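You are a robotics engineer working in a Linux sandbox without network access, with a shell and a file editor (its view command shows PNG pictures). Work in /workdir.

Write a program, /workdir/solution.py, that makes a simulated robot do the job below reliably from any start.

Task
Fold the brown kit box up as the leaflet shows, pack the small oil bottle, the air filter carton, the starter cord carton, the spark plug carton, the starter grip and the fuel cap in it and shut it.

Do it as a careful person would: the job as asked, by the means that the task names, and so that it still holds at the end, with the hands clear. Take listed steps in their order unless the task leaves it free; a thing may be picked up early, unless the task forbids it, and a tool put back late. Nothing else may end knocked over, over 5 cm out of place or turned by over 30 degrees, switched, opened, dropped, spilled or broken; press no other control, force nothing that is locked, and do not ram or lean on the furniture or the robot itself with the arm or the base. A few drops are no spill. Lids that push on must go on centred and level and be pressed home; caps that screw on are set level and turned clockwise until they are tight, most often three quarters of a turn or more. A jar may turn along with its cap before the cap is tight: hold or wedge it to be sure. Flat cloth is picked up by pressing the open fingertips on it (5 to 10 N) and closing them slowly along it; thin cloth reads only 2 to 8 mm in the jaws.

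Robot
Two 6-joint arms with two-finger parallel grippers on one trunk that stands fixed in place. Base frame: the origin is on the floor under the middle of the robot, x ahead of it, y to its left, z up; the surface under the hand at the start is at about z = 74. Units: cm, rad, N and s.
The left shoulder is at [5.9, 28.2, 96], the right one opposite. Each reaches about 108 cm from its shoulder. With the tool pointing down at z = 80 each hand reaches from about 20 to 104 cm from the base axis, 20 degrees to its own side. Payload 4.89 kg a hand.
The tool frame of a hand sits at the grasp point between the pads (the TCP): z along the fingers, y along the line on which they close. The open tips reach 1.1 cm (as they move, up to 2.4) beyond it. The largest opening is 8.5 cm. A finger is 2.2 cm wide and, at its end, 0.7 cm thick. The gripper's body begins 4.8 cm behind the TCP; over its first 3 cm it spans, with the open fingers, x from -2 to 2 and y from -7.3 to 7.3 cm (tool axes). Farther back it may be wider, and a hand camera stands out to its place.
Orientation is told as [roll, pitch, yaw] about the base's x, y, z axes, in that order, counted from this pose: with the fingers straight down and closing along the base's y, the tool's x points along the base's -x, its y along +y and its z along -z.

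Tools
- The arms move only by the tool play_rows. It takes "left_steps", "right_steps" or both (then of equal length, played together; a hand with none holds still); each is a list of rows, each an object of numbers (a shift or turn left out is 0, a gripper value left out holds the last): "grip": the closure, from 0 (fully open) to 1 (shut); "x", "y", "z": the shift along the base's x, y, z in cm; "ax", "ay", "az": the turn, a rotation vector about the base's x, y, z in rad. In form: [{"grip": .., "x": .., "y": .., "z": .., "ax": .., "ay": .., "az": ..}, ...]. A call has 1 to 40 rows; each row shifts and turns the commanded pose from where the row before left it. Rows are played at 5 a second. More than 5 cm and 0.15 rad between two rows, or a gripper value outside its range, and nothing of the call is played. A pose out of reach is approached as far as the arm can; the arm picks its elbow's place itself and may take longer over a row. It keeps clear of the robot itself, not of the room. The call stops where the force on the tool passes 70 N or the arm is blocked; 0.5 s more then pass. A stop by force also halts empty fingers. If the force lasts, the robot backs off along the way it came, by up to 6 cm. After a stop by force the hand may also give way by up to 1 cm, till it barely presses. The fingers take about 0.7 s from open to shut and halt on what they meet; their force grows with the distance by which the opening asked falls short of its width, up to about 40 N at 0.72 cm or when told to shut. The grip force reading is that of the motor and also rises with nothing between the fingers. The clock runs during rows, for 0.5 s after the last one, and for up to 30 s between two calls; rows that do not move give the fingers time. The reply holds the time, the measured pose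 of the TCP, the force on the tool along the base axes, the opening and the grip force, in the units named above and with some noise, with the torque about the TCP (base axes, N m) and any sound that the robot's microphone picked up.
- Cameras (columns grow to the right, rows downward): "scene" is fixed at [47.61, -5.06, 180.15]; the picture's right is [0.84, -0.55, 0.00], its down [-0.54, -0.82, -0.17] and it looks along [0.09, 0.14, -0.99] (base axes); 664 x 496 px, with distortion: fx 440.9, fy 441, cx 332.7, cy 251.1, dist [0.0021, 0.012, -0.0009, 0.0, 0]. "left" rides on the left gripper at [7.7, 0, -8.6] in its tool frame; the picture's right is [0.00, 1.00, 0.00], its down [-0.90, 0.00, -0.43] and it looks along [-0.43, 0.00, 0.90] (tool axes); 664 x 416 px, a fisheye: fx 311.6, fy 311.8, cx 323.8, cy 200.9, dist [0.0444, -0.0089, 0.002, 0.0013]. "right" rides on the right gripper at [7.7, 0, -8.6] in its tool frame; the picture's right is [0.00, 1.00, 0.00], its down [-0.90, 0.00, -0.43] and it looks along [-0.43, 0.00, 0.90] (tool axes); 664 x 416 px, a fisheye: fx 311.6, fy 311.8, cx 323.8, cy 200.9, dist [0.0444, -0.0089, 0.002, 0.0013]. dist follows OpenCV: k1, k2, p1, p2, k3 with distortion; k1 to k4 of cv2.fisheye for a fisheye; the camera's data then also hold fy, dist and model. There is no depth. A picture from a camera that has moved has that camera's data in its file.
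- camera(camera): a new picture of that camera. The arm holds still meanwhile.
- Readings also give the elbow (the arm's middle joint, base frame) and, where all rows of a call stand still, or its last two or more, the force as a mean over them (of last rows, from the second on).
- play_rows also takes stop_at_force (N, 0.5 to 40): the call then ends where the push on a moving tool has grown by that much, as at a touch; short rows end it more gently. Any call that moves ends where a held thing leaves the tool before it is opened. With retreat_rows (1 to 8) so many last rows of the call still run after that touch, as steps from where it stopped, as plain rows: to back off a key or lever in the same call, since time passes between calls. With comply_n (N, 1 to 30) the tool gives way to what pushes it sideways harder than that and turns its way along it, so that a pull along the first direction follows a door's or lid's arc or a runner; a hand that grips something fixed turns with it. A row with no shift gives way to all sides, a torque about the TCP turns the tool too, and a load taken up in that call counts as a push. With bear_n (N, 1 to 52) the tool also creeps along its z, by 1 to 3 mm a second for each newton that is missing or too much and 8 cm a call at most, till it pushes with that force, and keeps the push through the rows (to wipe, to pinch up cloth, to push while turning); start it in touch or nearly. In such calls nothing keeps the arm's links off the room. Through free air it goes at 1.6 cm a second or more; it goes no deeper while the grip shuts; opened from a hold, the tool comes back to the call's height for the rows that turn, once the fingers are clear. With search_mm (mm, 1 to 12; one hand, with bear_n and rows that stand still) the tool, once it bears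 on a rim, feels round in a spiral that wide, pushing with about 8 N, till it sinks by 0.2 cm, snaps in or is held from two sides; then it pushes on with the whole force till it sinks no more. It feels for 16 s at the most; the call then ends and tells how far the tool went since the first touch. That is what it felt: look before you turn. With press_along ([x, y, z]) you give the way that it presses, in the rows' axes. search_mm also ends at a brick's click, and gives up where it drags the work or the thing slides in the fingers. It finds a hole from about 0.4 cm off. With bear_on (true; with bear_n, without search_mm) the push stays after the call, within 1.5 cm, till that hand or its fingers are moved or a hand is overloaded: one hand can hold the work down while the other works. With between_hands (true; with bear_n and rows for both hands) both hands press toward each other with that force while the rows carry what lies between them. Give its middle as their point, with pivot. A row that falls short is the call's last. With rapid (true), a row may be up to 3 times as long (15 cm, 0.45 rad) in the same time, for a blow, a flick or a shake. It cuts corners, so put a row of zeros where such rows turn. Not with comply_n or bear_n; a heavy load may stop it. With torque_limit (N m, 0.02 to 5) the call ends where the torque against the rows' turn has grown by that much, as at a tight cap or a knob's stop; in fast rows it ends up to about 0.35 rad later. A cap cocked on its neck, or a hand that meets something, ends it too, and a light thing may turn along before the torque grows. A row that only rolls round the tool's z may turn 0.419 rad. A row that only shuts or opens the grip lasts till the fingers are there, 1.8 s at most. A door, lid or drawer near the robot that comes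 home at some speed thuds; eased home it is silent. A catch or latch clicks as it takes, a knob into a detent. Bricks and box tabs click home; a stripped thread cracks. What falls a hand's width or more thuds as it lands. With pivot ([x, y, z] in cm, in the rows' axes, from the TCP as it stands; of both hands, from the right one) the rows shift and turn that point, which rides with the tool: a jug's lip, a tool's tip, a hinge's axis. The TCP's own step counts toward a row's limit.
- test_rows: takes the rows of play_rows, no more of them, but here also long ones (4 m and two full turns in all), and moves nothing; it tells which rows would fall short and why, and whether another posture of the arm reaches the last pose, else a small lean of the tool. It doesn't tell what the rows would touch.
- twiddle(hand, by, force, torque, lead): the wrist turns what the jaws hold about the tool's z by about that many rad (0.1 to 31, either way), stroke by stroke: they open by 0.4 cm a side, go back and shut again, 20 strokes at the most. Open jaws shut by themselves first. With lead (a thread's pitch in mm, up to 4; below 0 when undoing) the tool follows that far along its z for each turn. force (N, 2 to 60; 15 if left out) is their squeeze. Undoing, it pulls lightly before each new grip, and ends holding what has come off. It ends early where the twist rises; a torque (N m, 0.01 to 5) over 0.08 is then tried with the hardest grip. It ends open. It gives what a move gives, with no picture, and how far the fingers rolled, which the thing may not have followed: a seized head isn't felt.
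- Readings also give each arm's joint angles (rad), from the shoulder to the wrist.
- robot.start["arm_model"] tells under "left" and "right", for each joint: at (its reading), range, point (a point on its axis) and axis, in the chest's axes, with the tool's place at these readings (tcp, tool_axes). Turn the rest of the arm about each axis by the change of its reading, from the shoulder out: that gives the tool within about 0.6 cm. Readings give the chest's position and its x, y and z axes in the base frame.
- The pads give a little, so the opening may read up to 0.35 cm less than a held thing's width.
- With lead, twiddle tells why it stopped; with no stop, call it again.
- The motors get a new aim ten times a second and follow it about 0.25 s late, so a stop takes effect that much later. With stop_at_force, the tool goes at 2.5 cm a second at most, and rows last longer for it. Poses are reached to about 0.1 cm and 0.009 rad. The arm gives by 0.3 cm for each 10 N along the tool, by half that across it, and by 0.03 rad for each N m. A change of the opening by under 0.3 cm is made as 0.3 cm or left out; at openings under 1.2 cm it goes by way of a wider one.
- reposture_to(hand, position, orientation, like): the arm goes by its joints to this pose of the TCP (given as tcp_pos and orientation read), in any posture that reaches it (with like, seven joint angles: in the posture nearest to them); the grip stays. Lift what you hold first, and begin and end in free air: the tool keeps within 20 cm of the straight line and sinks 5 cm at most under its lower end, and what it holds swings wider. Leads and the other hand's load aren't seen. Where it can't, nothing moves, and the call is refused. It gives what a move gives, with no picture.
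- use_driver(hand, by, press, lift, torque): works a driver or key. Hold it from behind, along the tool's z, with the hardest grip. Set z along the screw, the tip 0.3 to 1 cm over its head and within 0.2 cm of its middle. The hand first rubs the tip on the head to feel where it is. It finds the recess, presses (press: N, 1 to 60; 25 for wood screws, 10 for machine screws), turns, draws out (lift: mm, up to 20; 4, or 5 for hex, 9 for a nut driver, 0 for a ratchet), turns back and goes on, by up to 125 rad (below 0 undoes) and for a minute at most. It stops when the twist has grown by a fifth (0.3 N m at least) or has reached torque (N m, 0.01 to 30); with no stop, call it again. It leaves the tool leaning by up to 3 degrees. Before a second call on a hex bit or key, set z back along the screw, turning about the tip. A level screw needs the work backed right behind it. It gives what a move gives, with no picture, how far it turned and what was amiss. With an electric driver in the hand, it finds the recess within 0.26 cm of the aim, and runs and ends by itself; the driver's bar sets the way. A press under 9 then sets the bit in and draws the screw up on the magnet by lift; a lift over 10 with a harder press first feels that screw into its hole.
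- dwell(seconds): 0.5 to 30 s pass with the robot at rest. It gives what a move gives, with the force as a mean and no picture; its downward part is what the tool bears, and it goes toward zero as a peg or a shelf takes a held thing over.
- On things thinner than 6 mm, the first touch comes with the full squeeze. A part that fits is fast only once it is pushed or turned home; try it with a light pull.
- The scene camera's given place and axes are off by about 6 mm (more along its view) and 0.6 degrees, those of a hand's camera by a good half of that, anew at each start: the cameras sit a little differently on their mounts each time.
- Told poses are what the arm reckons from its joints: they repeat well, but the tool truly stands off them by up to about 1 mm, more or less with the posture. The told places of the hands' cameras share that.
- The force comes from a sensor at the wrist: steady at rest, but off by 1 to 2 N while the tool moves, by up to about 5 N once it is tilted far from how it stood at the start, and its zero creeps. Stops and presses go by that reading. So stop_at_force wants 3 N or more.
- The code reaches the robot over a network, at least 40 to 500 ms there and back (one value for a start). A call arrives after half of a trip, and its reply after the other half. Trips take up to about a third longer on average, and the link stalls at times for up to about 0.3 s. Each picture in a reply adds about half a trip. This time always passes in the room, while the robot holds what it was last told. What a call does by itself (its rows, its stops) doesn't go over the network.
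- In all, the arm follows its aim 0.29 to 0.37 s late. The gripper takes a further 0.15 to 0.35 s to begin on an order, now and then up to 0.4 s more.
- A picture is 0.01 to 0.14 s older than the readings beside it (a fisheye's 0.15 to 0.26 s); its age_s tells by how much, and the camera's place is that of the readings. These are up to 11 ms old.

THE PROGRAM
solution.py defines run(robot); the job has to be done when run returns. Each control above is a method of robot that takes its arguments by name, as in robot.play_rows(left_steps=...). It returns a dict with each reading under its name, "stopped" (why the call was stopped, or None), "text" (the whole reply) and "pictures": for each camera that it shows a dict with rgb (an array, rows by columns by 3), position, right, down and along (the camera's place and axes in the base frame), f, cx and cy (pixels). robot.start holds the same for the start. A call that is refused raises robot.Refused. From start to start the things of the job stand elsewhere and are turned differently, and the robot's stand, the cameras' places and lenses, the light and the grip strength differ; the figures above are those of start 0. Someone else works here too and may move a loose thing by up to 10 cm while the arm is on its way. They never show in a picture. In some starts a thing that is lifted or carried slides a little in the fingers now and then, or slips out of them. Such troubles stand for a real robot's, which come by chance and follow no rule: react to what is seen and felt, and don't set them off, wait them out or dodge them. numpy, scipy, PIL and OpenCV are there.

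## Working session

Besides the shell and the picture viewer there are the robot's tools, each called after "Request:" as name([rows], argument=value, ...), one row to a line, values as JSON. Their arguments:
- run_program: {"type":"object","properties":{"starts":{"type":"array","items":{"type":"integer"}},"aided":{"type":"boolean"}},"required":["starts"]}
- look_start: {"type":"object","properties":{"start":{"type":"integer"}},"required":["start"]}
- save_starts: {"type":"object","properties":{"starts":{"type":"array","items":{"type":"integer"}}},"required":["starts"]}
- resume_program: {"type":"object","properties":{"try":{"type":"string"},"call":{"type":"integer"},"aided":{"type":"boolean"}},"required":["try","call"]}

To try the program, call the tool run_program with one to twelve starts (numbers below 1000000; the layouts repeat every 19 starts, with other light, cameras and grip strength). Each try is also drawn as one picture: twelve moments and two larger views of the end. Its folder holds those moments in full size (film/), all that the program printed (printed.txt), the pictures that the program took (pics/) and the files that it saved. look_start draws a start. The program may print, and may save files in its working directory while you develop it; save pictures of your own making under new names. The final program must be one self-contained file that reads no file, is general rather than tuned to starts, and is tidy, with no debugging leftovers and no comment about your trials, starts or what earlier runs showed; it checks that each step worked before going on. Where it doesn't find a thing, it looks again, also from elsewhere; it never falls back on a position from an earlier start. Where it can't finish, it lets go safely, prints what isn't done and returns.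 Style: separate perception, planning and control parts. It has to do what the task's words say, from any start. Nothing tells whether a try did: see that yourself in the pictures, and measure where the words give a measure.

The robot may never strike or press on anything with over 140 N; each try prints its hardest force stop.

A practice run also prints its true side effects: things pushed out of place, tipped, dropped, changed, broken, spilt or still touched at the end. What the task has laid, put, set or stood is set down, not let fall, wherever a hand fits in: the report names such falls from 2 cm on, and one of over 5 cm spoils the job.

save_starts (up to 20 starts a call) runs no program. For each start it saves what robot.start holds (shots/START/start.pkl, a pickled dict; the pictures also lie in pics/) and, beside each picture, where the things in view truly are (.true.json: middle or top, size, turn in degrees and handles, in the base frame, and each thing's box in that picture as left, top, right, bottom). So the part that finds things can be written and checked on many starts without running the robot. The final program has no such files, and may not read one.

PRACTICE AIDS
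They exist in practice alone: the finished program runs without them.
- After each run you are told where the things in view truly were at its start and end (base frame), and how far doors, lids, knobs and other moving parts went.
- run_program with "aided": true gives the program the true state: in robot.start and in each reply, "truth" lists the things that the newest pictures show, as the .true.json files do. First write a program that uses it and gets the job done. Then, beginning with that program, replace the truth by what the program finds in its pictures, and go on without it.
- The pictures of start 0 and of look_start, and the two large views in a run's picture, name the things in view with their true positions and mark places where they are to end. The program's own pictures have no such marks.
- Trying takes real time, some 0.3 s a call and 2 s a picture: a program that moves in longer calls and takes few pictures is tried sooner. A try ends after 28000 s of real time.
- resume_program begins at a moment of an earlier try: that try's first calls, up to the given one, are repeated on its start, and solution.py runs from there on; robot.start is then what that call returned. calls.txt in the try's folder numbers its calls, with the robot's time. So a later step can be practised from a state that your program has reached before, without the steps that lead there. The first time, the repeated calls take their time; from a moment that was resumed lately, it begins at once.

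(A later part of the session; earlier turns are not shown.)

```bash
cd /workdir && cat src/e_job.py
```

```text
# ----------------------------------------------------------------------------
# Control: keeping track of the box and the parts
# ----------------------------------------------------------------------------

class Bench:
    """The arms at the table, and what is known of where things lie."""

    def __init__(self, robot):
        self.arms = Arms(robot)
        self.cameras = {hand: Camera() for hand in HANDS}
        self.table_edge = self.frame = self.first_sighting = None
        self.parts, self.fallen = {}, set()
        self.lid_raised = False

    @property
    def front(self):
        return self.frame.front_hand

    @property
    def lid(self):
        return self.frame.lid_hand

    def move(self, paths, **options):
        """Plays waypoints that are given in the box frame."""
        return self.arms.follow({hand: [replace(way, pose=self.frame.tool_pose(way.pose)) for way in ways]
                                 for hand, ways in paths.items()}, **options)

    def at(self, hand):
        return self.frame.local_pose(self.arms.aim[hand])

    def raised(self, hand, height=11.0):
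        """A waypoint in the box frame straight above the hand, at this height at least."""
        return Way(above(self.at(hand), max(height, self.at(hand)[2, 3])))

    def route(self, hand, end, height):
        """Waypoints in the base frame from where a hand is to over a pose, round the leaflet and over the lid."""
        poses = route(self.arms.aim[hand], end, height, self.table_edge)
        return [Way(matrix) for matrix in (over_lid(poses, self.frame) if self.lid_raised else poses)]

    def hold(self, hand, point, rotation, press=1.6, level=CARD):
        """Holds the box down with one hand's fingertips."""
        *approach, pressed = plan_press(point, rotation, press, level=level)
        self.move({hand: [self.raised(hand)] + approach})
        free = self.arms.force(hand)
        self.move({hand: [pressed]})
        DBG('hold', press, self.arms.force(hand) - free)
        if (self.arms.force(hand) - free)[2] < 5 * press:
            raise Trouble('the hand that should hold the box down meets nothing')

    def withdraw(self, hand):
        """Eases a hand's grip and takes it straight up."""
        here = self.arms.aim[hand]
        self.arms.follow({hand: [Way(here, gap=self.arms.gap(hand) + 1.0, rest=0.8), Way(above(here, max(here[2, 3], TABLE_Z + 24)), 10)]})

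    def view(self, hand):
        return View(self.arms.picture(hand), self.cameras[hand])

    def look_round(self, stations, hands=HANDS):
        """Views of the whole table from high above it."""
        self.arms.follow({hand: [Way(above(self.arms.aim[hand], max(self.arms.aim[hand][2, 3], TABLE_Z + 22)))] for hand in hands})
        views = []
        for station in stations:
            self.arms.follow({hand: [Way(survey_pose(hand, station), gap=MAX_GAP, rest=0.6)] for hand in hands})
            views += [self.view(hand) for hand in hands]
        return views

    def survey(self):
        """Finds the table's edge, the flat blank and the parts, and learns the cameras' mounts."""
        views = []
        for stations in SURVEYS:
            views += self.look_round(stations)
            if self.frame is None and not self._find_blank(views):
                continue
            self._note_parts(views, [part for part in PARTS if part not in self.parts])
            if len(self.parts) == len(PARTS):
                break
        if self.frame is None:
            raise Trouble('the flat box was not found')

    def _find_blank(self, views):
        self.table_edge = find_table_edge(views)
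        if self.table_edge is None:
            return False
        rough = search_box(views, (BLANK,), (self.table_edge + 5, -30), (self.table_edge + 40, 30), range(0, 360, 3))
        sighting = Sighting(list(views), (BLANK,), rough)
        fit_box([sighting], calibrate=True)
        if support(views, sighting.frame, BLANK) < 0.6:
            return False
        self.frame, self.first_sighting = sighting.frame, sighting
        for camera in self.cameras.values():
            learn_colours(camera, views, self.table_edge, self.frame)
        return True

    def shapes(self, part):
        return PARTS[part] if part in self.fallen else PARTS[part][:1]

    def _note_parts(self, views, parts):
        for part in parts:
            found = find_part(views, self.shapes(part), (self.table_edge, -62), (self.table_edge + 65, 62), 0.16)
            if found is not None:
                self.parts[part] = found

    def search_part(self, part):
        """Looks for a part that isn't where it was, from one round of stations after another."""
        self.parts.pop(part, None)
        for stations in SURVEYS:
            self._note_parts(self.look_round(stations), [part])
            if part in self.parts:
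                return
        raise Trouble(f'the {part} was not found')

    def look(self, *hands, shift=(0.0, 0.0, 0.0)):
        """Views of the box from its two ends."""
        stations = {self.front: FRONT_LOOK, self.lid: LID_LOOK}
        self.move({hand: [self.raised(hand), Way(shifted(stations[hand], np.array(shift)), gap=MAX_GAP, rest=0.6)] for hand in hands})
        return [self.view(hand) for hand in hands]

    def sharpen(self, views, *outlines):
        """Corrects the box's place on the edges in these views. Tells whether they bear it out."""
        sighting = Sighting(views, outlines, self.frame)
        fit_box([sighting])
        if min(support(views, sighting.frame, outline) for outline in outlines) < 0.6:
            return False
        self.frame = sighting.frame
        return True

    def locate_box(self, *outlines):
        """Finds the box with both hands, also where it isn't where it was. Returns the views."""
        for shift in ((0.0, 0.0, 0.0), (0.0, 0.0, 0.0), (3.0, 0.0, 8.0), (-4.0, 0.0, 8.0)):
            views, known = self.look(*HANDS, shift=shift), self.frame
            found = self.sharpen(views, *outlines)
            if not found:
                middle = np.array([known.x, known.y])
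                self.frame = search_box(views, outlines, middle - 15, middle + 15, known.heading + np.arange(-36, 37, 3))
                found = self.sharpen(views, *outlines)
            if not found:
                self.frame = known
            elif np.hypot(self.frame.x - known.x, self.frame.y - known.y) < 5.0:
                return views
        raise Trouble('the box was not found again')

    def find_tray(self):
        """Finds the open tray and, if it was pushed far off its working place, draws it back by its front wall. Returns the views."""
        views = self.locate_box(TRAY)
        for _ in range(3):
            goal, hand = working_frame(self.frame, self.table_edge), self.front
            if abs(travel(self.frame, goal)).max() < 3.5:
                break
            DBG('resquare', travel(self.frame, goal))
            self.move({hand: plan_wall_grip()})
            self.slide([hand], goal)
            self.move({hand: [Way(self.at(hand), gap=3.0, rest=1.0), self.raised(hand)]})
            views = self.locate_box(TRAY)
        return views

    def slide(self, hands, goal, lead=1.0):
        """Moves hands that bear on the box as if they were fixed to it, toward a new place of the box."""
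        frames = frames_between(self.frame, goal, int(lead * abs(travel(self.frame, goal)).max() / 0.9) + 2, lead)
        self.arms.follow({hand: [Way(frame.tool_pose(self.at(hand))) for frame in frames] for hand in hands})
        self.frame = goal


# ----------------------------------------------------------------------------
# Control: handling the parts
# ----------------------------------------------------------------------------

class Packer:
    """Moves the parts out of the way and into the box."""
    TRIES = 4

    def __init__(self, bench):
        self.bench, self.arms = bench, bench.arms
        self.area = self.holding = None
        self.slots, self.packed = dict(SLOTS), {}

    def clear_working_area(self):
        """Sets aside the parts that lie where the blank or the fingers have to go."""
        bench = self.bench
        self.area = working_area(bench.frame, working_frame(bench.frame, bench.table_edge))
        for part in list(bench.parts):
            for _ in range(self.TRIES):
                if part not in bench.parts:
                    self._sight(part)
                if clearance(self.area, bench.parts[part]) > 1.5:
                    break
                with self._minding_slips(part):
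                    self._set_aside(part, self._take(part))
            else:
                raise Trouble(f'the {part} stays in the way')

    def gather(self):
        """Draws the parts that lie far out nearer, while the box is still flat, and leaves none in the way."""
        for part in list(self.bench.parts):
            if not self._plan(part).upright:
                self._reach(part)
        self.clear_working_area()

    def pack(self):
        """Puts each part at its place in the tray, and checks at the end that all which are in sight still lie in it."""
        bench = self.bench
        views = bench.find_tray()
        for part in PARTS:
            views = self._pack(part)
        for part in PARTS:
            covered = any(space_between(self._place(part), other) < 0 for other in self._others(part))
            if not covered and not self._lies(views, part, lambda found: is_inside(found, bench.frame)):
                del self.packed[part]
                views = self._pack(part)

    def lower_held_part(self):
        """Brings a part that is still in the fingers straight down until it rests."""
        if self.holding:
            hand = self.holding.hand
            self.arms.follow({hand: [Way(above(self.arms.aim[hand], self.holding.pose[2, 3]), 2.5)]}, stop_at_force=4.0)

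    @contextmanager
    def _minding_slips(self, part):
        """After a slip the hand rises, and the part has to be looked for."""
        bench = self.bench
        try:
            yield
        except Slip:
            hand, self.holding = self.holding.hand, None
            del bench.parts[part]
            bench.fallen.add(part)
            bench.move({hand: [bench.raised(hand, 22.0)]})

    def _place(self, part):
        """Where a part is known to lie; a packed one goes with the box."""
        return slot_place(self.slots[part], self.packed[part], self.bench.frame) if part in self.packed else self.bench.parts[part]

    def _others(self, part):
        return [self._place(other) for other in self.bench.parts if other != part]

    def _pack(self, part):
        """Returns the views that were taken once the part lay at its place."""
        bench = self.bench
        for _ in range(2 * self.TRIES):
            if part in bench.parts and self._plan(part).floor and not self._free_grasps(part):
                self._drag_inward(part)
            else:
                with self._minding_slips(part):
                    self._put_in(part)
            views = bench.find_tray()
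            if self._lies(views, part, lambda found: self._may_stay(part, found)):
                self.packed[part] = bench.parts[part].shape
                return views
        raise Trouble(f'the {part} is not packed')

    def _may_stay(self, part, found):
        """Whether a part lies at its slot, or else where no fingers get round it and the rest find room, whose slots are then changed."""
        bench = self.bench
        if found.floor > CARD or found.shape.on_end or not is_inside(found, bench.frame, self._margin(part)):
            return False
        if is_at_slot(self.slots[part], found, bench.frame):
            return True
        if self._free_grasps(part) or any(space_between(found, other) < -0.5 for other in self._others(part)):
            return False
        waiting = {other: bench.parts[other].shape if other in bench.parts else PARTS[other][0]
                   for other in PARTS if other != part and other not in self.packed}
        slots = slots_round(found, self.slots, self.packed, waiting, bench.frame)
        DBG('stray', part, slots and {k: v for k, v in slots.items() if v != self.slots[k]})
        if slots:
            self.slots = {**slots, part: slot_of(found, bench.frame)}
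        return bool(slots)

    def _margin(self, part):
        """A part that has fallen may have been gripped askew, so its place has to be the clearer."""
        return 0.45 if part in self.bench.fallen else 0.0

    def _put_in(self, part):
        """Sets a part down at its slot, or a little beside it where it meets something; failing that, puts it back.

        Only the usual hold on a level part leaves room in the tray, so a part that is held otherwise is first set down in the open.
        """
        bench = self.bench
        grasp = self._take(part)
        if not grasp.usual or grasp.floor and bench.parts[part].match < 0.85:
            self._set_aside(part, grasp)
            return
        target = slot_pose(self.slots[part], grasp, bench.frame)
        poses = route_to_tray(grasp.pose, target, bench.frame, bench.table_edge)
        self._carry(grasp, poses)
        if any(self._lower(grasp, shifted(target, bench.frame.axes @ nudge)) for nudge in NUDGES):
            bench.parts[part] = slot_place(self.slots[part], grasp.shape, bench.frame)
        else:
            self._carry(grasp, poses[::-1])
            self._lower(grasp, grasp.pose)
        self._let_go(grasp)

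    def _lies(self, views, part, test):
        """Whether a part passes a test of its place in the tray; where the views leave a doubt, a hand takes a closer look."""
        bench = self.bench
        shapes = bench.shapes(part)
        slot = slot_place(self.slots[part], shapes[0], bench.frame)
        found = find_part(views, shapes, slot.xy - 4, slot.xy + 4, 0.08, CARD)
        if found is not None:
            bench.parts[part] = found
        plain = found is not None and is_at_slot(self.slots[part], found, bench.frame) and is_inside(found, bench.frame)
        if not plain or (part in bench.fallen and part not in self.packed):
            self._sight(part)
        return test(bench.parts[part])

    def _set_aside(self, part, grasp):
        """Puts a gripped part down at the nearest free spot on the table."""
        bench, found = self.bench, self.bench.parts[part]
        spot = free_spot(self.area, bench.table_edge, grasp.hand, found, self._others(part))
        target = shifted(grasp.pose, np.r_[spot.xy - found.xy, -grasp.floor])
        if bench.lid_raised and grasp.floor:
            self._carry(grasp, route_to_tray(target, grasp.pose, bench.frame, bench.table_edge)[::-1])
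        else:
            self._carry(grasp, [way.pose for way in bench.route(grasp.hand, target, 7.0)])
        self._lower(grasp, target)
        self._let_go(grasp)
        bench.parts[part] = spot

    def _go_over(self, hand, matrix, gap):
        """Parks the other hand and brings this one to a pose from above."""
< truncated lines 321-415 >
...self.bench.parts[part]
            behind, pull = plan_hook(hand, found)
            self.arms.follow({hand: [Way(shifted(behind, W * 8), gap=0.0, rest=0.4), Way(shifted(behind, W * 3), 12)]})
            self.arms.follow({hand: [Way(behind, 2.5)]}, stop_at_force=4.0)
            end = shifted(self.arms.aim[hand], pull)
            self.arms.follow({hand: [Way(end, 5), Way(shifted(end, W * 8), 10)]})
            self.bench.parts[part] = found.moved(pull)
        raise Trouble(f'the {part} is out of reach')

    def _take(self, part):
        """Grips a part where it lies, by a hold that leaves the fingers room and has not failed there."""
        failed = []
        for _ in range(2 * self.TRIES):
            self._reach(part)
            grasps = [grasp for grasp in self._free_grasps(part) if not any(is_near(grasp.pose, other, 0.7, 20) for other in failed)]
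            DBG('grasps', len(grasps), grasps and (grasps[0].hold, grasps[0].opening))
            if not grasps:
                (self._drag_inward if self.bench.lid_raised and self._plan(part).floor else self._drag_out)(part)
            elif self._grip(grasps[0]):
                return grasps[0]
            else:
                failed.append(grasps[0].pose)
        raise Trouble(f'the {part} could not be gripped')

    def _grip(self, grasp):
        """Tells whether the fingers got down beside the part and closed on it; if not, the hand goes back up."""
        hand, width, over = grasp.hand, grasp.hold.width, shifted(grasp.pose, W * (grasp.shape.height + 0.5 + 2.0 * bool(grasp.floor)))
        self.arms.follow({hand: [Way(above(over, self.arms.aim[hand][2, 3]), gap=grasp.opening, rest=0.4), Way(over, 12)]})
        if not self.arms.follow({hand: [Way(grasp.pose, 2.5)]}, stop_at_force=5.0):
            self.arms.follow({hand: [Way(grasp.pose, gap=width - 0.7, rest=1.0)]})
            if abs(self.arms.gap(hand) - width + 0.1) < 0.35:
                self.holding = grasp
                return True
        wider = max(self.arms.gap(hand), width + LEAST_PLAY)
        self.arms.follow({hand: [Way(self.arms.aim[hand], gap=wider, rest=0.6), Way(grasp.hover, 10)]})
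        return False

    def _carry(self, grasp, poses):
        self.arms.follow({grasp.hand: [Way(matrix, 14.0) for matrix in poses]}, carrying=True)
        INHAND(self, grasp)

    def _lower(self, grasp, target):
        """Lowers the held part by feel. Tells whether it got down to the pose, and didn't come to rest on something else."""
        hand = grasp.hand
        clear = shifted(self.arms.aim[hand], W * 0.4)
        self.arms.follow({hand: [Way(clear), Way(above(target, clear[2, 3]), 5, rest=0.4)]}, carrying=True)
        descent = [Way(shifted(target, W * 0.4), 2.5), Way(shifted(target, -W * 0.05), 1.0)]
        self.arms.follow({hand: descent}, carrying=True, stop_at_force=4.0)
        return self.arms.aim[hand][2, 3] < target[2, 3] + 1.3

    def _let_go(self, grasp):
        hand = grasp.hand
        self.arms.follow({hand: [Way(self.arms.aim[hand], gap=grasp.hold.width + 0.7, rest=0.8)]})
        self.holding = None
        self.arms.follow({hand: [Way(shifted(self.arms.aim[hand], W * 3), 8), Way(above(self.arms.aim[hand], TABLE_Z + 12))]})


# ----------------------------------------------------------------------------
# Control: folding the box
# ----------------------------------------------------------------------------

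class Folder:
    """Folds the box. One hand holds the card down while the other works."""
    TRIES = 3

    def __init__(self, bench):
        self.bench, self.arms = bench, bench.arms

    def square_blank(self):
        """Slides the blank under both hands' fingertips to its working place. It lags behind them, so they go farther."""
        bench, lead = self.bench, 1.2
        goal = working_frame(bench.frame, bench.table_edge)
        for _ in range(2 * self.TRIES):
            start = bench.frame
            bench.move({hand: [bench.raised(hand, 16.0)] + plan_press(spot[:2], hand_down(0, 8, 0), 0.65, MAX_GAP)
                        for hand, spot in zip((bench.front, bench.lid), SLIDE_SPOTS)})
            bench.slide(HANDS, goal, lead)
            views = bench.locate_box(BLANK)
            if well_placed(bench.frame, goal):
                sighting = Sighting(views, (BLANK,), bench.frame)
                fit_box([bench.first_sighting, sighting], calibrate=True)
                bench.frame = sighting.frame
                return
            asked, made = travel(start, goal), travel(start, bench.frame)
            DBG('slide', lead, (asked @ made) / (asked @ asked) / lead)
            lead = np.clip(lead * (asked @ asked) / max(asked @ made, 0.1), 1.0, 2.0)
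        raise Trouble('the blank could not be slid to a working place')

    def _lift_edge(self, hand, panel, press=15.0, end=56):
        """Rubs a flat panel's edge up with one pad, so that it stays a little open."""
        bench = self.bench
        for height, level in ((10.0, -0.1), (4.0, -0.2), (4.0, 0.0), (4.0, -0.1)):
            bench.move({hand: panel.approach(height, level)})
            bench.move({hand: [Way(bench.at(hand), rest=1.2)]}, bear_n=press, press_along=(bench.frame.axes @ -panel.out).tolist())
            arc = panel.rub_up(bench.at(hand), end)
            bench.move({hand: arc})
            loaded = self.arms.force(hand)
            bench.move({hand: panel.let_back(arc)})
            if np.linalg.norm(loaded - self.arms.force(hand)) > 2.0:
                return
        raise Trouble('a panel could not be lifted off the table')

    def _stand_up(self, lifted, pushed, rotation, end, hold, back, press=15.0):
        """Lifts a flat panel's edge at one place and pushes the panel over at another, so that it stays standing."""
        bench = self.bench
        self._lift_edge(bench.lid, lifted, press)
        bench.move({bench.lid: pushed.push_over(bench.at(bench.lid), rotation, end, hold, back)})

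    def _fold_until_done(self, name, hand, fold, is_open, sides=(1, -1), shift=(0.0, 0.0, 0.0)):
        """Folds a panel on each side, looks at them and folds again those that are still open."""
        for _ in range(self.TRIES):
            for su in sides:
                fold(su)
            view, = self.bench.look(hand, shift=shift)
            sides = [su for su in sides if is_open(view, su)]
            DBG('open', name, sides)
            if not sides:
                return
        raise Trouble(f'{name} does not stay folded')

    def fold_sides(self):
        """Stands both side walls up."""
        bench, rotation = self.bench, hand_down(90, 18, 90)

        def fold(su):
            bench.move({bench.lid: [Way(tips_at((0, 6, 9), rotation))]})
            self._stand_up(side_panel(su, 1.5), side_panel(su, 2.3), rotation, 165, 4.0, 75)
            bench.move({bench.lid: [Way(tips_at((0, 6, 9), rotation))]})

        bench.hold(bench.front, (0, -1), hand_down(0, 40, -90))
        bench.sharpen(bench.look(bench.lid), BLANK)
        self._fold_until_done('a side wall', bench.lid, fold, lambda view, su: side_is_open(view, bench.frame, su), shift=-4 * V)

    def fold_ears(self):
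        """Turns the back ears in, then the front ones."""
        bench = self.bench
        self._fold_ears(bench.lid, 1, FLAT_LID)
        bench.move({bench.front: [bench.raised(bench.front, 12.0), Way(tips_at((0, -16, 16), hand_down(-90)))]})
        bench.hold(bench.lid, (0, 2.3), hand_down(90, 26, 90))
        self._fold_ears(bench.front, -1, FLAT_FRONT)

    def _fold_ears(self, hand, sv, outline):
        bench = self.bench

        def is_open(view, su):
            bench.sharpen([view], outline)
            return ear_is_open(view, bench.frame, su, sv)

        bench.sharpen(bench.look(hand), outline)
        self._fold_until_done('an ear', hand, lambda su: bench.move({hand: plan_ear(su, sv)}), is_open)

    def fold_front(self):
        """Rolls the front wall over the ears and presses its tabs home."""
        bench, hand = self.bench, self.bench.front
        self._grip_inner_wall()
        bench.move({hand: plan_front_crease()})
        for _ in range(self.TRIES):
            clicks = self.arms.clicks
            self._roll_front()
            views = bench.look(hand)
            DBG('front', self.arms.clicks - clicks, round(support(views, bench.frame, FRONT_WALL, 0.4), 2), round(support(views, bench.frame, TRAY, 0.4), 2))
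            if self.arms.clicks > clicks and support(views, bench.frame, FRONT_WALL, 0.4) > 0.6:
                return
        raise Trouble('the front wall does not lock')

    def _grip_inner_wall(self):
        bench, hand = self.bench, self.bench.front
        for _ in range(self.TRIES):
            self._lift_edge(hand, INNER_PANEL, end=88)
            bench.move({hand: [bench.raised(hand, 10.0)] + plan_fork()})
            if self._holds_card(hand):
                return
            bench.move({hand: plan_fork()[1::-1]})
        raise Trouble('the inner wall could not be gripped')

    def _holds_card(self, hand):
        return self.arms.gap(hand) > 0.12

    def _roll_front(self):
        bench, hand = self.bench, self.bench.front
        bench.move({hand: plan_roll()})
        bench.move({hand: [Way(squeezing(2.2), 3, gap=0.0, rest=0.6)]})
        for _ in range(8):
            if self.arms.gap(hand) < 1.1:
                break
            bench.move({hand: [Way(squeezing(self.arms.gap(hand) - 0.5), 2, rest=0.6)]})
        bench.move({hand: [Way(bench.at(hand), rest=0.6), Way(bench.at(hand), gap=3.0, rest=1.0), bench.raised(hand, 12.0)]})
        bench.move({hand: plan_press((0, -7.8), hand_down(0), 0.3, level=5.5)})
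        for force in (20, 35):
            bench.move({hand: [Way(bench.at(hand), rest=1.6)]}, bear_n=force)

    def crease_lid(self):
        """Stands the lid's two wings and its flap up while the lid lies flat."""
        bench, hand, rotation = self.bench, self.bench.lid, hand_down(90, 18, 90)

        def fold_wing(su):
            bench.move({hand: [Way(tips_at((0, 28.5, 9), rotation))]})
            self._stand_up(wing_panel(su, 23.5), wing_panel(su, 24), rotation, 172, 4.0, 80)
            bench.move({hand: [Way(tips_at((0, 28.5, 9), rotation))]})

        def fold_flap(_):
            bench.move({hand: [Way(tips_at((0, 33, 10), hand_down(0)), gap=RUB_GAP)]})
            self._stand_up(FLAP_PANEL, FLAP_PANEL, hand_down(0, 8, 90), 112, 1.0, 50, press=18.0)

        bench.locate_box(FLAT_LID, TRAY)
        bench.move({hand: [Way(pose((0, 31, 24), hand_down(90)))]})
        bench.hold(bench.front, (0, 19.9), hand_down(0, 40, -90))
        self._fold_until_done('a wing', hand, fold_wing, lambda view, su: wing_is_open(view, bench.frame, su), shift=5 * V)
        bench.hold(bench.front, (0, 17), hand_down(0, 40, -90), 1.7)
        self._fold_until_done('the flap', hand, fold_flap, lambda view, _: flap_is_open(view, bench.frame), (1,), 5 * V)

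    def raise_lid(self):
        """Sets the back wall's crease, so that wall and lid stand off the table."""
        bench, hand = self.bench, self.bench.lid
        bench.hold(bench.front, (0, 4.3), hand_down(0, 30, -90), 1.3)
        for _ in range(self.TRIES):
            bench.move({hand: plan_pinch()})
            bench.move({hand: plan_back_crease() if self._holds_card(hand) else plan_pinch()[1::-1]})
            if not lid_is_flat(bench.look(hand)[0], bench.frame):
                bench.lid_raised = True
                return
            bench.move({hand: [Way(pose((0, 33, 24), hand_down(45)))]})
        raise Trouble('the lid does not stay raised')

    def shut_lid(self):
        """Shuts the lid, and looks whether it stays down with the hands off it."""
        bench = self.bench
        for _ in range(self.TRIES):
            went_home = self._tuck_lid_in()
            views = dict(zip(HANDS, bench.locate_box(TRAY)))
            if went_home and lid_is_shut(views[bench.front], views[bench.lid], bench.frame):
                return
        raise Trouble('the lid does not stay shut')

    def _tuck_lid_in(self):
        """One hand lowers the lid while the other tucks its flap in behind the front wall. Tells whether nothing held it up."""
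        bench, front, lid = self.bench, self.bench.front, self.bench.lid
        bench.hold(front, (0, -7.6), hand_down(0, 55, -90), 0.6, 5.4)
        bench.move({lid: plan_lid_push()})
        bench.move({front: [Way(shifted(bench.at(front), W * 1.5 - V), 8), Way(shifted(tucking(62, 50, 2.5), -V * 4))]})
        bench.move({front: [Way(shifted(tucking(66, 50, 1.3), -V * 2))], lid: [Way(straddling(68), 3)]})
        bench.move({front: [Way(tucking(66, flap, 1.3), 5) for flap in (50, 62, 74, 86, 98, 110)]})
        for angle in (74, 79, 83):
            bench.move({front: [Way(shifted(tucking(66, 110, 1.3), -0.15 * (V + W)), 2.5)], lid: [Way(straddling(angle), 1.5)]})
        bench.move({front: [Way(shifted(bench.at(front), W * 0.5 - V * 2), 4), Way(tips_at((0, -10, 9), hand_down(0, 55, -90)))]})
        free = self.arms.force(lid)
        bench.move({lid: [Way(straddling(angle), 3) for angle in (87, 92)]})
        went_home = (self.arms.force(lid) - free)[2] < 6.0
        DBG('home', self.arms.force(lid) - free)
        over, pressed = plan_press((0, -6.6), hand_down(0, 55, -90), 0.6, level=5.4)[1:]
        bench.move({front: [over, pressed]})
        bench.move({front: [over], lid: [Way(shifted(bench.at(lid), 1.5 * (V + W)), 6), Way(shifted(bench.at(lid), V * 6 + W * 10))]})
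        bench.move({front: [replace(pressed, rest=1.0), replace(over, speed=3.0), Way(above(over.pose, 16.0))]})
        return went_home


def run(robot):
    """Folds the tray, packs it and shuts it, step by step; a step that can't be finished ends the job."""
    bench = Bench(robot)
    packer, folder = Packer(bench), Folder(bench)
    steps = [('finding the box and the parts', bench.survey),
             ('making room', packer.clear_working_area),
             ('squaring the blank', folder.square_blank),
             ('gathering the parts', packer.gather),
             ('folding the sides', folder.fold_sides),
             ('folding the ears', folder.fold_ears),
             ('folding the front wall', folder.fold_front),
             ('creasing the wings and the flap', folder.crease_lid),
             ('raising the lid', folder.raise_lid),
             ('packing', packer.pack),
             ('shutting the lid', folder.shut_lid)]
    for index, (_, step) in enumerate(steps):
        try:
            step()
        except (Trouble, robot.Refused) as trouble:
            print(f"Stopped because {trouble}. Not done: {', '.join(name for name, _ in steps[index:])}.")
            for release in (packer.lower_held_part, lambda: bench.withdraw('left'), lambda: bench.withdraw('right')):
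                with suppress(Trouble, robot.Refused):
                    release()
            return
    print('The box is folded, packed and shut.')
```

```bash
cd /workdir && sed -n 316,420p src/e_job.py
```

```text
        self._let_go(grasp)
        bench.parts[part] = spot

    def _go_over(self, hand, matrix, gap):
        """Parks the other hand and brings this one to a pose from above."""
        bench, other = self.bench, next(other for other in HANDS if other != hand)
        self.arms.follow({other: bench.route(other, parking_pose(other, bench.frame), 24.0)})
        ways = bench.route(hand, matrix, 14.0)
        self.arms.follow({hand: [replace(ways[0], gap=gap)] + ways[1:] + [Way(matrix, rest=0.6)]})

    def _plan(self, part):
        return plan_grasp(self.bench.parts[part], self.bench.frame)

    def _is_under_lid(self, grasp):
        return self.bench.lid_raised and not grasp.floor and meets_box(grasp.hover, MAX_GAP, self.bench.frame)

    def _free_grasps(self, part):
        bench, others = self.bench, self._others(part)
        grasps = [grasp for grasp in every_grasp(bench.parts[part], bench.frame) if not meets_parts(grasp.pose, grasp.opening, others)]
        return [grasp for grasp in grasps if not (bench.lid_raised and meets_box(grasp.pose, grasp.opening, bench.frame))]

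    def _look_at(self, part, grasp, lenient):
        """The part as a hand sees it from above, or None. After a fall it may lie on other things, and one view would not tell."""
        bench, middle = self.bench, self.bench.parts[part].xy
        fallen, views = part in bench.fallen, []
        for matrix in (grasp.second_hover, grasp.hover)[0 if fallen else 1:]:
            self._go_over(grasp.hand, matrix, MAX_GAP)
            views.append(bench.view(grasp.hand))
        floors = [min(grasp.floor, CARD)]
        if fallen and bench.lid_raised and beyond_walls(bench.parts[part], bench.frame) < 8.0:
            floors += [ON_PART, ON_WALL]
        matches = [find_part(views, bench.shapes(part), middle - 12, middle + 12, 0.08, floor, lenient) for floor in floors]
        matches = [found for found in matches if found and is_borne(found, self._others(part), bench.frame)]
        return max(matches, key=lambda found: found.match - found.shape.fair - 0.005 * found.floor, default=None)

    def _sight(self, part):
        """Looks at a part from right above it until it lies as it was expected to. Returns its usual grasp."""
        bench = self.bench
        for attempt in range(2 * self.TRIES):
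            searched = part not in bench.parts
            if searched:
                bench.search_part(part)
            grasp = self._plan(part)
            if self._is_under_lid(grasp):
                self._drag_out(part)
                continue
            found = self._look_at(part, grasp, searched)
            if found is None:
                del bench.parts[part]
                continue
            bench.parts[part] = found
            better = self._plan(part)
            same_way = better.hand == grasp.hand and is_near(above(grasp.pose, better.pose[2, 3]), better.pose, 2.0, 23)
            if (same_way or attempt >= self.TRIES) and not self._is_under_lid(better):
                if better.hand != grasp.hand:
                    self._go_over(better.hand, better.hover, MAX_GAP)
                return better
        raise Trouble(f'the {part} could not be made out')

    def _drag(self, hand, at_top, pull):
        """Lowers the fingertips by feel onto a part or behind it, pulls, and lifts them off."""
        height = self.arms.aim[hand][2, 3]
        on_part = self.arms.follow({hand: [Way(shifted(at_top, -W * DRAG_DEPTH), 1.5)]}, stop_at_force=4.0)
        start = shifted(self.arms.aim[hand], -W * (0.35 if on_part else 0.0))
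        end = shifted(start, pull)
        self.arms.follow({hand: [Way(start, rest=0.4), Way(end, 4, rest=0.4), Way(above(end, height), 5)]})

    def _drag_out(self, part):
        """Draws a part on the table away from what hems it in, and looks where the part and the box then lie."""
        bench = self.bench
        hand, at_top, pull = plan_drag(bench.parts[part], bench.frame, self._others(part), bench.table_edge)
        DBG('drag', part, bench.frame.local_pose(at_top)[:3].T, pull @ bench.frame.axes)
        over = shifted(at_top, W * 1.3)
        outside = shifted(over, pull + 3.0 * heading(bearing(pull)))
        self._go_over(hand, outside, 0.0)
        self.arms.follow({hand: [Way(over, 8, rest=0.4)]})
        self._drag(hand, at_top, pull)
        self.arms.follow({hand: [Way(outside, 8), Way(above(outside, TABLE_Z + 24))]})
        if bench.lid_raised:
            bench.find_tray()
        bench.search_part(part)

    def _drag_inward(self, part):
        """Draws a part that no fingers get round toward the tray's middle, while the other hand holds the box."""
        bench = self.bench
        spot, at_top, pull = plan_inward_drag(bench.parts[part], bench.frame)
        at_top, pull = bench.frame.tool_pose(at_top), bench.frame.axes @ pull
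        self._go_over(bench.lid, shifted(at_top, W * 3.5), 0.0)
        bench.hold(bench.front, spot, hand_down(0, 55, -90), 0.9, 5.4)
        self._drag(bench.lid, at_top, pull)
        bench.move({bench.front: [Way(shifted(bench.at(bench.front), W * 3 - V * 4), 8)]})
        bench.parts[part] = bench.parts[part].moved(pull)

    def _reach(self, part):
        """Sights a part, and hooks it nearer as long as an upright hand doesn't reach it."""
        for _ in range(self.TRIES):
            grasp = self._sight(part)
            if grasp.upright:
                return
            hand, found = grasp.hand, self.bench.parts[part]
            behind, pull = plan_hook(hand, found)
            self.arms.follow({hand: [Way(shifted(behind, W * 8), gap=0.0, rest=0.4), Way(shifted(behind, W * 3), 12)]})
            self.arms.follow({hand: [Way(behind, 2.5)]}, stop_at_force=4.0)
            end = shifted(self.arms.aim[hand], pull)
            self.arms.follow({hand: [Way(end, 5), Way(shifted(end, W * 8), 10)]})
```

```bash
cd /workdir && sed -n 1,400p src/c_plan.py
```

```text
# ----------------------------------------------------------------------------
# Planning: poses of the hand
# ----------------------------------------------------------------------------

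def hand_down(camera, lean=0.0, toward=0.0):
    """Fingers down and the camera at the heading `camera`, then leant toward another heading."""
    x = heading(camera)
    upright = np.column_stack([x, np.cross(-W, x), -W])
    return turn(np.cross(W, heading(toward)), lean) @ upright


def half_span(rotation, direction, gap=0.0):
    """How far the fingertips spread from their middle in a direction."""
    x, y, _ = np.abs(direction @ rotation)
    return x * FINGER_WIDTH / 2 + y * (gap / 2 + FINGER_THICK)


def tips_at(point, rotation, gap=0.0):
    """The pose that has the fingertips' middle over a point and their lowest corner at its height."""
    middle = np.asarray(point, float) + W * half_span(rotation, W, gap)
    return pose(middle - rotation[:, 2] * tip_reach(gap), rotation)


def above(matrix, height):
    """The same pose with the TCP at this height."""
    return shifted(matrix, W * (height - matrix[2, 3]))


def wrist_turn(start, end):
    """The poses on the way to `end`; the wrist's stop bars any turn in which the camera passes the robot's forward direction."""
    first, last = (bearing(matrix[:, 0]) % 360 for matrix in (start, end))
    if abs(last - first) < 170:
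        return [end]
    return [pose((start[:3, 3] + end[:3, 3]) / 2, hand_down((first + last) / 2)), end]


def outward(hand):
    """The sign of y on a hand's own side."""
    return 1 if hand == 'left' else -1


SURVEYS = (  # rounds of the left hand's stations: x, y, z and the camera's heading
    ((70, 22, 110, 270), (60, 24, 112, 180), (70, 32, 110, 90)),
    ((52, 40, 108, 180), (82, 38, 108, 180), (66, 42, 108, 100)),
    ((72, 18, 116, 200), (50, 30, 110, 250), (84, 26, 108, 130)))
FRONT_LOOK = pose((0.0, -9.0, 28.0), hand_down(-90))
LID_LOOK = pose((0.0, 19.5, 28.0), hand_down(90))


def survey_pose(hand, station):
    x, y, z, camera = station
    return pose((x, y * outward(hand), z), hand_down(camera * outward(hand)))


def parking_pose(hand, frame):
    return pose((frame.x + 2, 42 * outward(hand), TABLE_Z + 24), hand_down(135 * outward(hand)))


# ----------------------------------------------------------------------------
# Planning: room to work (base frame)
# ----------------------------------------------------------------------------

BLANK_MIDDLE = 7.0 * V
SLIDE_SPOTS = [(0.0, -9.0, 0.0), (0.0, 23.0, 0.0)]
FINGER_SPOTS = [(su * u, v, 0.0) for su in (1, -1) for u, v in ((17.6, 0.0), (17.6, 4.0), (16.3, 25.5), (2.0, -24.0), (2.0, 35.0))]


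def working_frame(frame, table_edge):
    """The nearest place at which the blank lies square to the robot, in reach and clear of the leaflet.

    Its near wing juts over the table's edge there, which would else be in the way of the finger that lifts it.
    """
    middle = np.clip(frame.points(BLANK_MIDDLE)[1] * frame.side, -7.0, 1.0)
    return BoxFrame(table_edge + 13.0, (middle + BLANK_MIDDLE[1]) * frame.side, -90.0 * frame.side)


def well_placed(frame, goal):
    (front, _, _), (lid, across, _) = travel(frame, goal).reshape(2, 3)
    return abs(front) < 1.4 and -0.9 < lid < 1.2 and abs(across) < 2.0


def frames_between(start, goal, count, share=1.0):
    """The blank's places on a share of its way, as it slides and turns about its middle."""
    frames = []
    for part in np.linspace(0, share, count + 1)[1:]:
        angle = start.heading + part * wrap(goal.heading - start.heading)
        middle = (1 - part) * start.points(BLANK_MIDDLE) + part * goal.points(BLANK_MIDDLE)
        frames.append(BoxFrame(*(middle - BLANK_MIDDLE[1] * heading(angle))[:2], angle))
    return frames


def travel(start, end):
    """How far the two spots by which the blank is slid move from one of its places to another."""
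    return (end.points(SLIDE_SPOTS) - start.points(SLIDE_SPOTS)).ravel()


def working_area(start, goal):
    """The polygon that the blank sweeps and the fingers need round it."""
    points = [frame.points(BLANK.points) for frame in [start] + frames_between(start, goal, 4)] + [goal.points(FINGER_SPOTS)]
    return cv2.convexHull(np.vstack(points)[:, :2].astype(np.float32))


def footprint(found):
    """Points along the outline of what a part covers."""
    along, across = found.shape.length / 2, found.shape.width / 2
    corners = block(-along, along, -across, across)
    outline = disc(along) if found.shape.round else np.vstack(np.linspace(corners, np.roll(corners, 1, 0), 4, endpoint=False))
    return outline @ turn(W, found.heading)[:2, :2].T + found.xy


def distance_to(found, points):
    """How far the nearest of some points lies outside what a part covers."""
    offsets = abs((points - found.xy) @ turn(W, found.heading)[:2, :2])
    if found.shape.round:
        return np.hypot(*offsets.T).min(initial=np.inf) - found.shape.width / 2
    return (offsets - [found.shape.length / 2, found.shape.width / 2]).max(1).min(initial=np.inf)


def space_between(first, second):
    """The free space between two parts; below zero where one lies on the other."""
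    return min(distance_to(one, np.vstack([footprint(other), other.xy])) for one, other in ((first, second), (second, first)))


def clearance(area, found):
    """How far a part lies outside a polygon."""
    return min(-cv2.pointPolygonTest(area, tuple(map(float, point)), True) for point in footprint(found))


def free_spot(area, table_edge, hand, found, others):
    """The nearest place for a part, on a hand's side, that is clear of the working area and the other parts."""
    spots = [replace(found, x=table_edge + x, y=y * outward(hand)) for x in range(7, 31) for y in range(20, 53)]
    spots.sort(key=lambda spot: np.linalg.norm(spot.xy - found.xy))
    for room, spacing in ((4.5, 9.5), (3.0, 8.0)):
        for spot in spots:
            if all(np.linalg.norm(spot.xy - other.xy) > spacing for other in others) and clearance(area, spot) > room:
                return spot
    raise Trouble('no free spot was found for a part')


# ----------------------------------------------------------------------------
# Planning: taking the parts (base frame)
# ----------------------------------------------------------------------------

GRASP_LEVEL, GRASP_PLAY, LEAST_PLAY = 0.5, 1.6, 0.8
UPRIGHT_REACH = 89.0
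FINGER_PROFILE = ((0.0, 0.0), (0.7, 0.0), (1.25, 1.5), (2.2, 4.0), (3.05, 5.1))    # from the pad's face, and up from the tip
BOX_FOOT = cuboid(21.6, 22.0, WALL)
DRAG_DEPTH = 0.9
ON_PART, ON_WALL = 2.4, 5.4


@dataclass(frozen=True)
class Grasp:
    """How a hand takes a part: the tool's pose, and how far the part's middle lies from it toward the camera."""
    hand: str
    shape: Shape
    hold: Hold
    pose: np.ndarray
    offset: float
    floor: float
    opening: float

    @property
    def usual(self):
        return self.floor <= CARD and (self.shape.round or self.hold is self.shape.holds[0])

    @property
    def upright(self):
        return self.pose[2, 2] < -0.9999

    @property
    def hover(self):
        return shifted(self.pose, -10.0 * self.pose[:3, 2])

    @property
    def second_hover(self):
        """Higher, and with the camera on another side of the part."""
        camera = bearing(self.pose[:, 0])
        angle = np.copysign(75, wrap(150 * outward(self.hand) - camera))
        return pose(self.hover[:3, 3] + 6.0 * W, turn(self.pose[:3, 2], -angle) @ self.pose[:3, :3])


def leaning(hand, xy):
    """How far, and toward which heading, a hand has to lean to reach a place on the table."""
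    back = np.array([6.0, 42.0 * outward(hand)]) - xy
    return np.interp(np.linalg.norm(back) - UPRIGHT_REACH, [0, 8, 11, 14.5, 16.5], [0, 20, 30, 45, 58]), bearing(back)


def beyond_walls(found, frame):
    """How far a part's middle lies outside the box's bottom."""
    u, v, _ = frame.local(np.r_[found.xy, TABLE_Z])
    return max(abs(u) - HALF_WIDTH, abs(v) - HALF_DEPTH)


def floor_under(found, frame):
    """The height of what a part lies on: a wall or another part if it was seen so, else the box's bottom or the table."""
    return found.floor if found.floor > CARD else CARD if beyond_walls(found, frame) < 0 else 0.0


def is_borne(found, others, frame):
    """Whether there is anything at the level on which a part seems to lie."""
    if found.floor == ON_WALL:
        return abs(beyond_walls(found, frame)) < 3.0
    return found.floor != ON_PART or any(space_between(found, other) < -0.3 for other in others)


def plan_grasp(found, frame, hold=None, play=GRASP_PLAY):
    """With the nearer hand, by the usual hold unless another is given, the camera turned away from the leaflet."""
    shape, hand, floor = found.shape, 'left' if found.y > frame.y else 'right', floor_under(found, frame)
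    hold, liked = hold or shape.holds[0], 150 * outward(hand)
    camera = liked + wrap(hold.twist + (0.0 if shape.round else found.heading - liked), 180)
    off_middle = turn(W, found.heading) @ [hold.along, hold.across, 0.0]
    point = np.r_[found.xy, TABLE_Z + floor + GRASP_LEVEL] + off_middle
    matrix = tips_at(point, hand_down(camera, *leaning(hand, point[:2])), hold.width)
    return Grasp(hand, shape, hold, matrix, -off_middle @ heading(camera), floor, hold.width + play)


def every_grasp(found, frame):
    """The usual grasp first, then those that a part may need which lies close to something. One on end has to be tipped first."""
    holds = () if found.shape.on_end else found.shape.holds
    return [plan_grasp(found, frame, hold, play) for hold in holds for play in (GRASP_PLAY, LEAST_PLAY)]


def is_near(first, second, shift, angle):
    """Whether two poses differ by less than a shift and an angle."""
    step = difference(first, second)
    return np.linalg.norm(step[:3]) < shift and np.linalg.norm(step[3:]) < np.radians(angle)


def hand_hull(matrix, gap):
    """Points on the fingers, from their tips up, on the gripper's body and on its camera."""
    fingers = [(1.1, gap / 2 + back, tip_reach(gap) - rise) for back, rise in FINGER_PROFILE]
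    corners = np.array(fingers + [(2.0, 6.4, -6.4), (2.0, 0.0, -4.8), (4.0, 2.5, -6.5), (10.0, 2.5, -6.5)])
    outline = np.vstack(np.linspace(corners[:-1], corners[1:], 5).swapaxes(0, 1))
    points = np.vstack([outline * [side, end, 1] for side in (1, 0, -1) for end in (1, -1)])
    return points[points[:, 0] > -4.1] @ matrix[:3, :3].T + matrix[:3, 3]


def meets_box(matrix, gap, frame):
    """Whether a hand that comes down to a pose in or beside the open box would touch its walls or its raised lid."""
    u, v, w = frame.local(hand_hull(matrix, gap)).T
    hollow = (abs(u) < 10.6) & (v > -7.6) & (v < 7.9)
    if hollow[0]:
        return bool(np.any(~hollow & (w < np.maximum(5.5, 0.7 * v - 0.6))))
    return bool(np.any((abs(u) < 11.3) & (v > -9.0) & (v < 26.5) & (w < np.maximum(5.8, 0.7 * v - 0.6))))


def meets_parts(matrix, gap, parts):
    """Whether the fingers of a hand that comes down to a pose would land on one of these parts."""
    hull = hand_hull(matrix, gap)
    return any(distance_to(part, hull[hull[:, 2] < TABLE_Z + 2.6, :2]) < 0.1 for part in parts)


def rear_reach(found, way):
    """How far a part reaches back from its middle, against a direction."""
    return ((found.xy - footprint(found)) @ way[:2]).max()


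def freeing_pulls(found, frame, others, table_edge):
    """The pulls, shortest first, that take a part past nothing else to where its usual grasp is free."""
    obstacles = others + [slot_place((0.0, 2.7, 0), BOX_FOOT, frame)]
    least = [min(space_between(found, other) - 0.05, 0.5) for other in obstacles]
    for length, angle in product((4, 6, 8, 11, 14, 18, 24), range(0, 360, 30)):
        pull = length * heading(angle)
        grasp = plan_grasp(found.moved(pull), frame)
        if found.x + pull[0] < table_edge + 4 or not grasp.upright:
            continue
        if meets_box(grasp.pose, grasp.opening + 2.0, frame) or meets_parts(grasp.pose, grasp.opening + 2.0, others):
            continue
        if all(space_between(found.moved(share * pull), other) > space
               for share in np.linspace(0.1, 1, 10) for other, space in zip(obstacles, least)):
            yield pull


def plan_drag(found, frame, others, table_edge):
    """A hand, its shut fingers on a part that is hemmed in, and the pull that frees the part.

    The hand stands upright if it can; under the raised lid it leans toward its own side and hooks behind the part.
    """
    hand, top = plan_grasp(found, frame).hand, np.r_[found.xy, TABLE_Z + found.shape.height]
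    side = outward(hand)
    pulls = list(freeing_pulls(found, frame, others, table_edge))
    upright = [(tips_at(top, hand_down(camera * side)), pull) for pull in pulls for camera in (180, 135, 90, 45, 225)]
    leant = [(tips_at(top - back * side * V, hand_down(angle * side, 40, angle * side)), pull)
             for pull in pulls if abs(pull[0]) < 0.1 and pull[1] * side > 0
             for back in (rear_reach(found, side * V) + 2.0, 0.8) for angle in (90, 75, 60, 45)]
    for matrix, pull in upright + leant:
        if not any(meets_box(shifted(matrix, share * pull - DRAG_DEPTH * W), 0.0, frame) for share in np.linspace(0, 1, 8)):
            return hand, matrix, pull
    if not leant:
        raise Trouble('a part lies where no fingers get at it')
    return hand, tips_at(top, hand_down(90 * side, 40, 90 * side)), leant[0][1]


def plan_inward_drag(found, frame):
    """In the box frame: where to hold the front wall down, shut fingers on a part in the tray, and their pull toward its middle."""
    u, v, direction = slot_of(found, frame)
    at_top = tips_at((u, v, floor_under(found, frame) + found.shape.height), hand_down(90 if abs(direction) < 45 else 0))
    return (-np.copysign(8.5, u), -7.6), at_top, -3.6 * heading(bearing((u, v)))


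def plan_hook(hand, found):
    """The shut fingers behind a part that is too far out, and the pull that brings it within an upright hand's reach."""
    _, back = leaning(hand, found.xy)
    point = np.r_[found.xy, TABLE_Z + GRASP_LEVEL] - (rear_reach(found, heading(back)) + 1.4) * heading(back)
    pull = next(length for length in range(30) if not leaning(hand, found.xy + length * heading(back)[:2])[0]) + 1.5
    return tips_at(point, hand_down(back - 90 * outward(hand), leaning(hand, point[:2])[0], back)), pull * heading(back)


# ----------------------------------------------------------------------------
# Planning: carrying and placing the parts (base frame)
# ----------------------------------------------------------------------------

SLOTS = {  # u, v and the direction of the part's length
    'oil bottle': (-4.6, 3.0, 0), 'air filter carton': (6.05, 2.6, 0), 'starter cord carton': (-5.95, -2.85, 90),
    'spark plug carton': (1.65, -2.15, 90), 'starter grip': (6.05, -3.05, 90), 'fuel cap': (-1.95, -2.3, 0)}
SPARE_SLOTS = [(u, v, direction) for u in np.arange(-8.0, 8.1, 0.5) for v in np.arange(-5.5, 6.1, 0.5) for direction in (0, 90)]
NUDGES = (0 * U, -0.45 * U, 0.45 * U, -0.5 * V, 0.5 * V)


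def slot_place(slot, shape, frame):
    u, v, direction = slot
    return Found(shape, *frame.points([u, v, 0.0])[:2], frame.heading + 90 + direction)


def slot_of(found, frame):
    return (*frame.local(np.r_[found.xy, TABLE_Z])[:2], wrap(found.heading - frame.heading - 90, 180))


def slot_pose(slot, grasp, frame):
    """The tool's pose with the part on the box's floor at a slot."""
    u, v, direction = slot
    camera = direction * (1 if grasp.hand == frame.lid_hand else -1)
    point = np.array([u, v, CARD + GRASP_LEVEL]) - grasp.offset * heading(camera)
    return frame.tool_pose(tips_at(point, hand_down(camera), grasp.shape.width))


def is_inside(found, frame, margin=0.0):
    """Whether a part lies in the tray and leaves room for the lid's wings and flap."""
    u, v, _ = frame.local(np.insert(footprint(found), 2, TABLE_Z, axis=1)).T
    return abs(u).max() < 9.7 - margin and v.min() > -7.0 + margin and v.max() < HALF_DEPTH - margin


def is_at_slot(slot, found, frame):
    place = slot_place(slot, found.shape, frame)
    askew = 0.0 if found.shape.round else wrap(found.heading - place.heading, 180)
    return np.linalg.norm(found.xy - place.xy) < 1.2 and abs(askew) < 15


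def slot_is_free(slot, shape, lying, frame):
    """Whether a part can be set down at a slot, with it and the fingers clear of the walls and of the parts that lie there."""
    place = slot_place(slot, shape, frame)
    if not is_inside(place, frame, 0.7) or any(space_between(place, other) < 0.35 for other in lying):
        return False
    matrix, gap = slot_pose(slot, plan_grasp(place, frame), frame), shape.width + LEAST_PLAY
    return not meets_box(matrix, gap, frame) and not meets_parts(matrix, gap, lying)


def slots_round(stray, slots, packed, waiting, frame):
    """The slots of the waiting parts, changed as far as a stray part in the tray is in their way; None if there is no room."""
    wider = replace(stray.shape, length=stray.shape.length + 0.6, width=stray.shape.width + 0.6)
    slots, moved = dict(slots), [replace(stray, shape=wider)]
    for index, (part, shape) in enumerate(waiting.items()):
        if slot_is_free(slots[part], shape, moved, frame):
            continue
        places = [slot_place(slots[other], lies_as, frame) for other, lies_as in {**packed, **waiting}.items() if other != part]
        nearest = sorted(SPARE_SLOTS, key=lambda slot: np.hypot(slot[0] - slots[part][0], slot[1] - slots[part][1]))
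        slots[part] = next((slot for kept in (places, places[:len(packed) + index]) for slot in nearest
                            if slot_is_free(slot, shape, kept + moved, frame)), None)
        if slots[part] is None:
            return None
        moved.append(slot_place(slots[part], shape, frame))
    return slots


def route(start, end, height, table_edge):
    """Poses from one place to over another at a height over the table, keeping in front of the leaflet."""
    start, end = above(start, max(start[2, 3], TABLE_Z + height)), above(end, TABLE_Z + height)
    if np.linalg.norm(start[:2, 3] - end[:2, 3]) < 8:
        return [start, end]
    leave, arrive = (shifted(matrix, U * min(0.0, table_edge + 28 - matrix[0, 3])) for matrix in (start, end))
    return [start, leave, *wrist_turn(leave, arrive), end]


def route_to_tray(start, end, frame, table_edge):
    """Poses from a part's place to over the tray. They stay over the table and pass the raised lid on its far side."""
    u, v, _ = frame.local(start[:3, 3])
    if v < HALF_DEPTH:
        return route(start, end, 11.0, table_edge)
    lane, height = -17.5, 12.5
    leave = pose(frame.points([lane, v if u < lane else min(v, 35.0), height]), start[:3, :3])
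    arrive = pose(frame.points([lane, HALF_DEPTH, height]), end[:3, :3])
    return [above(start, TABLE_Z + height), leave, *wrist_turn(leave, arrive), above(end, TABLE_Z + height)]


def over_lid(poses, frame):
    """A route in short stages, lifted where it passes the raised lid."""
    stages = poses[:1]
```

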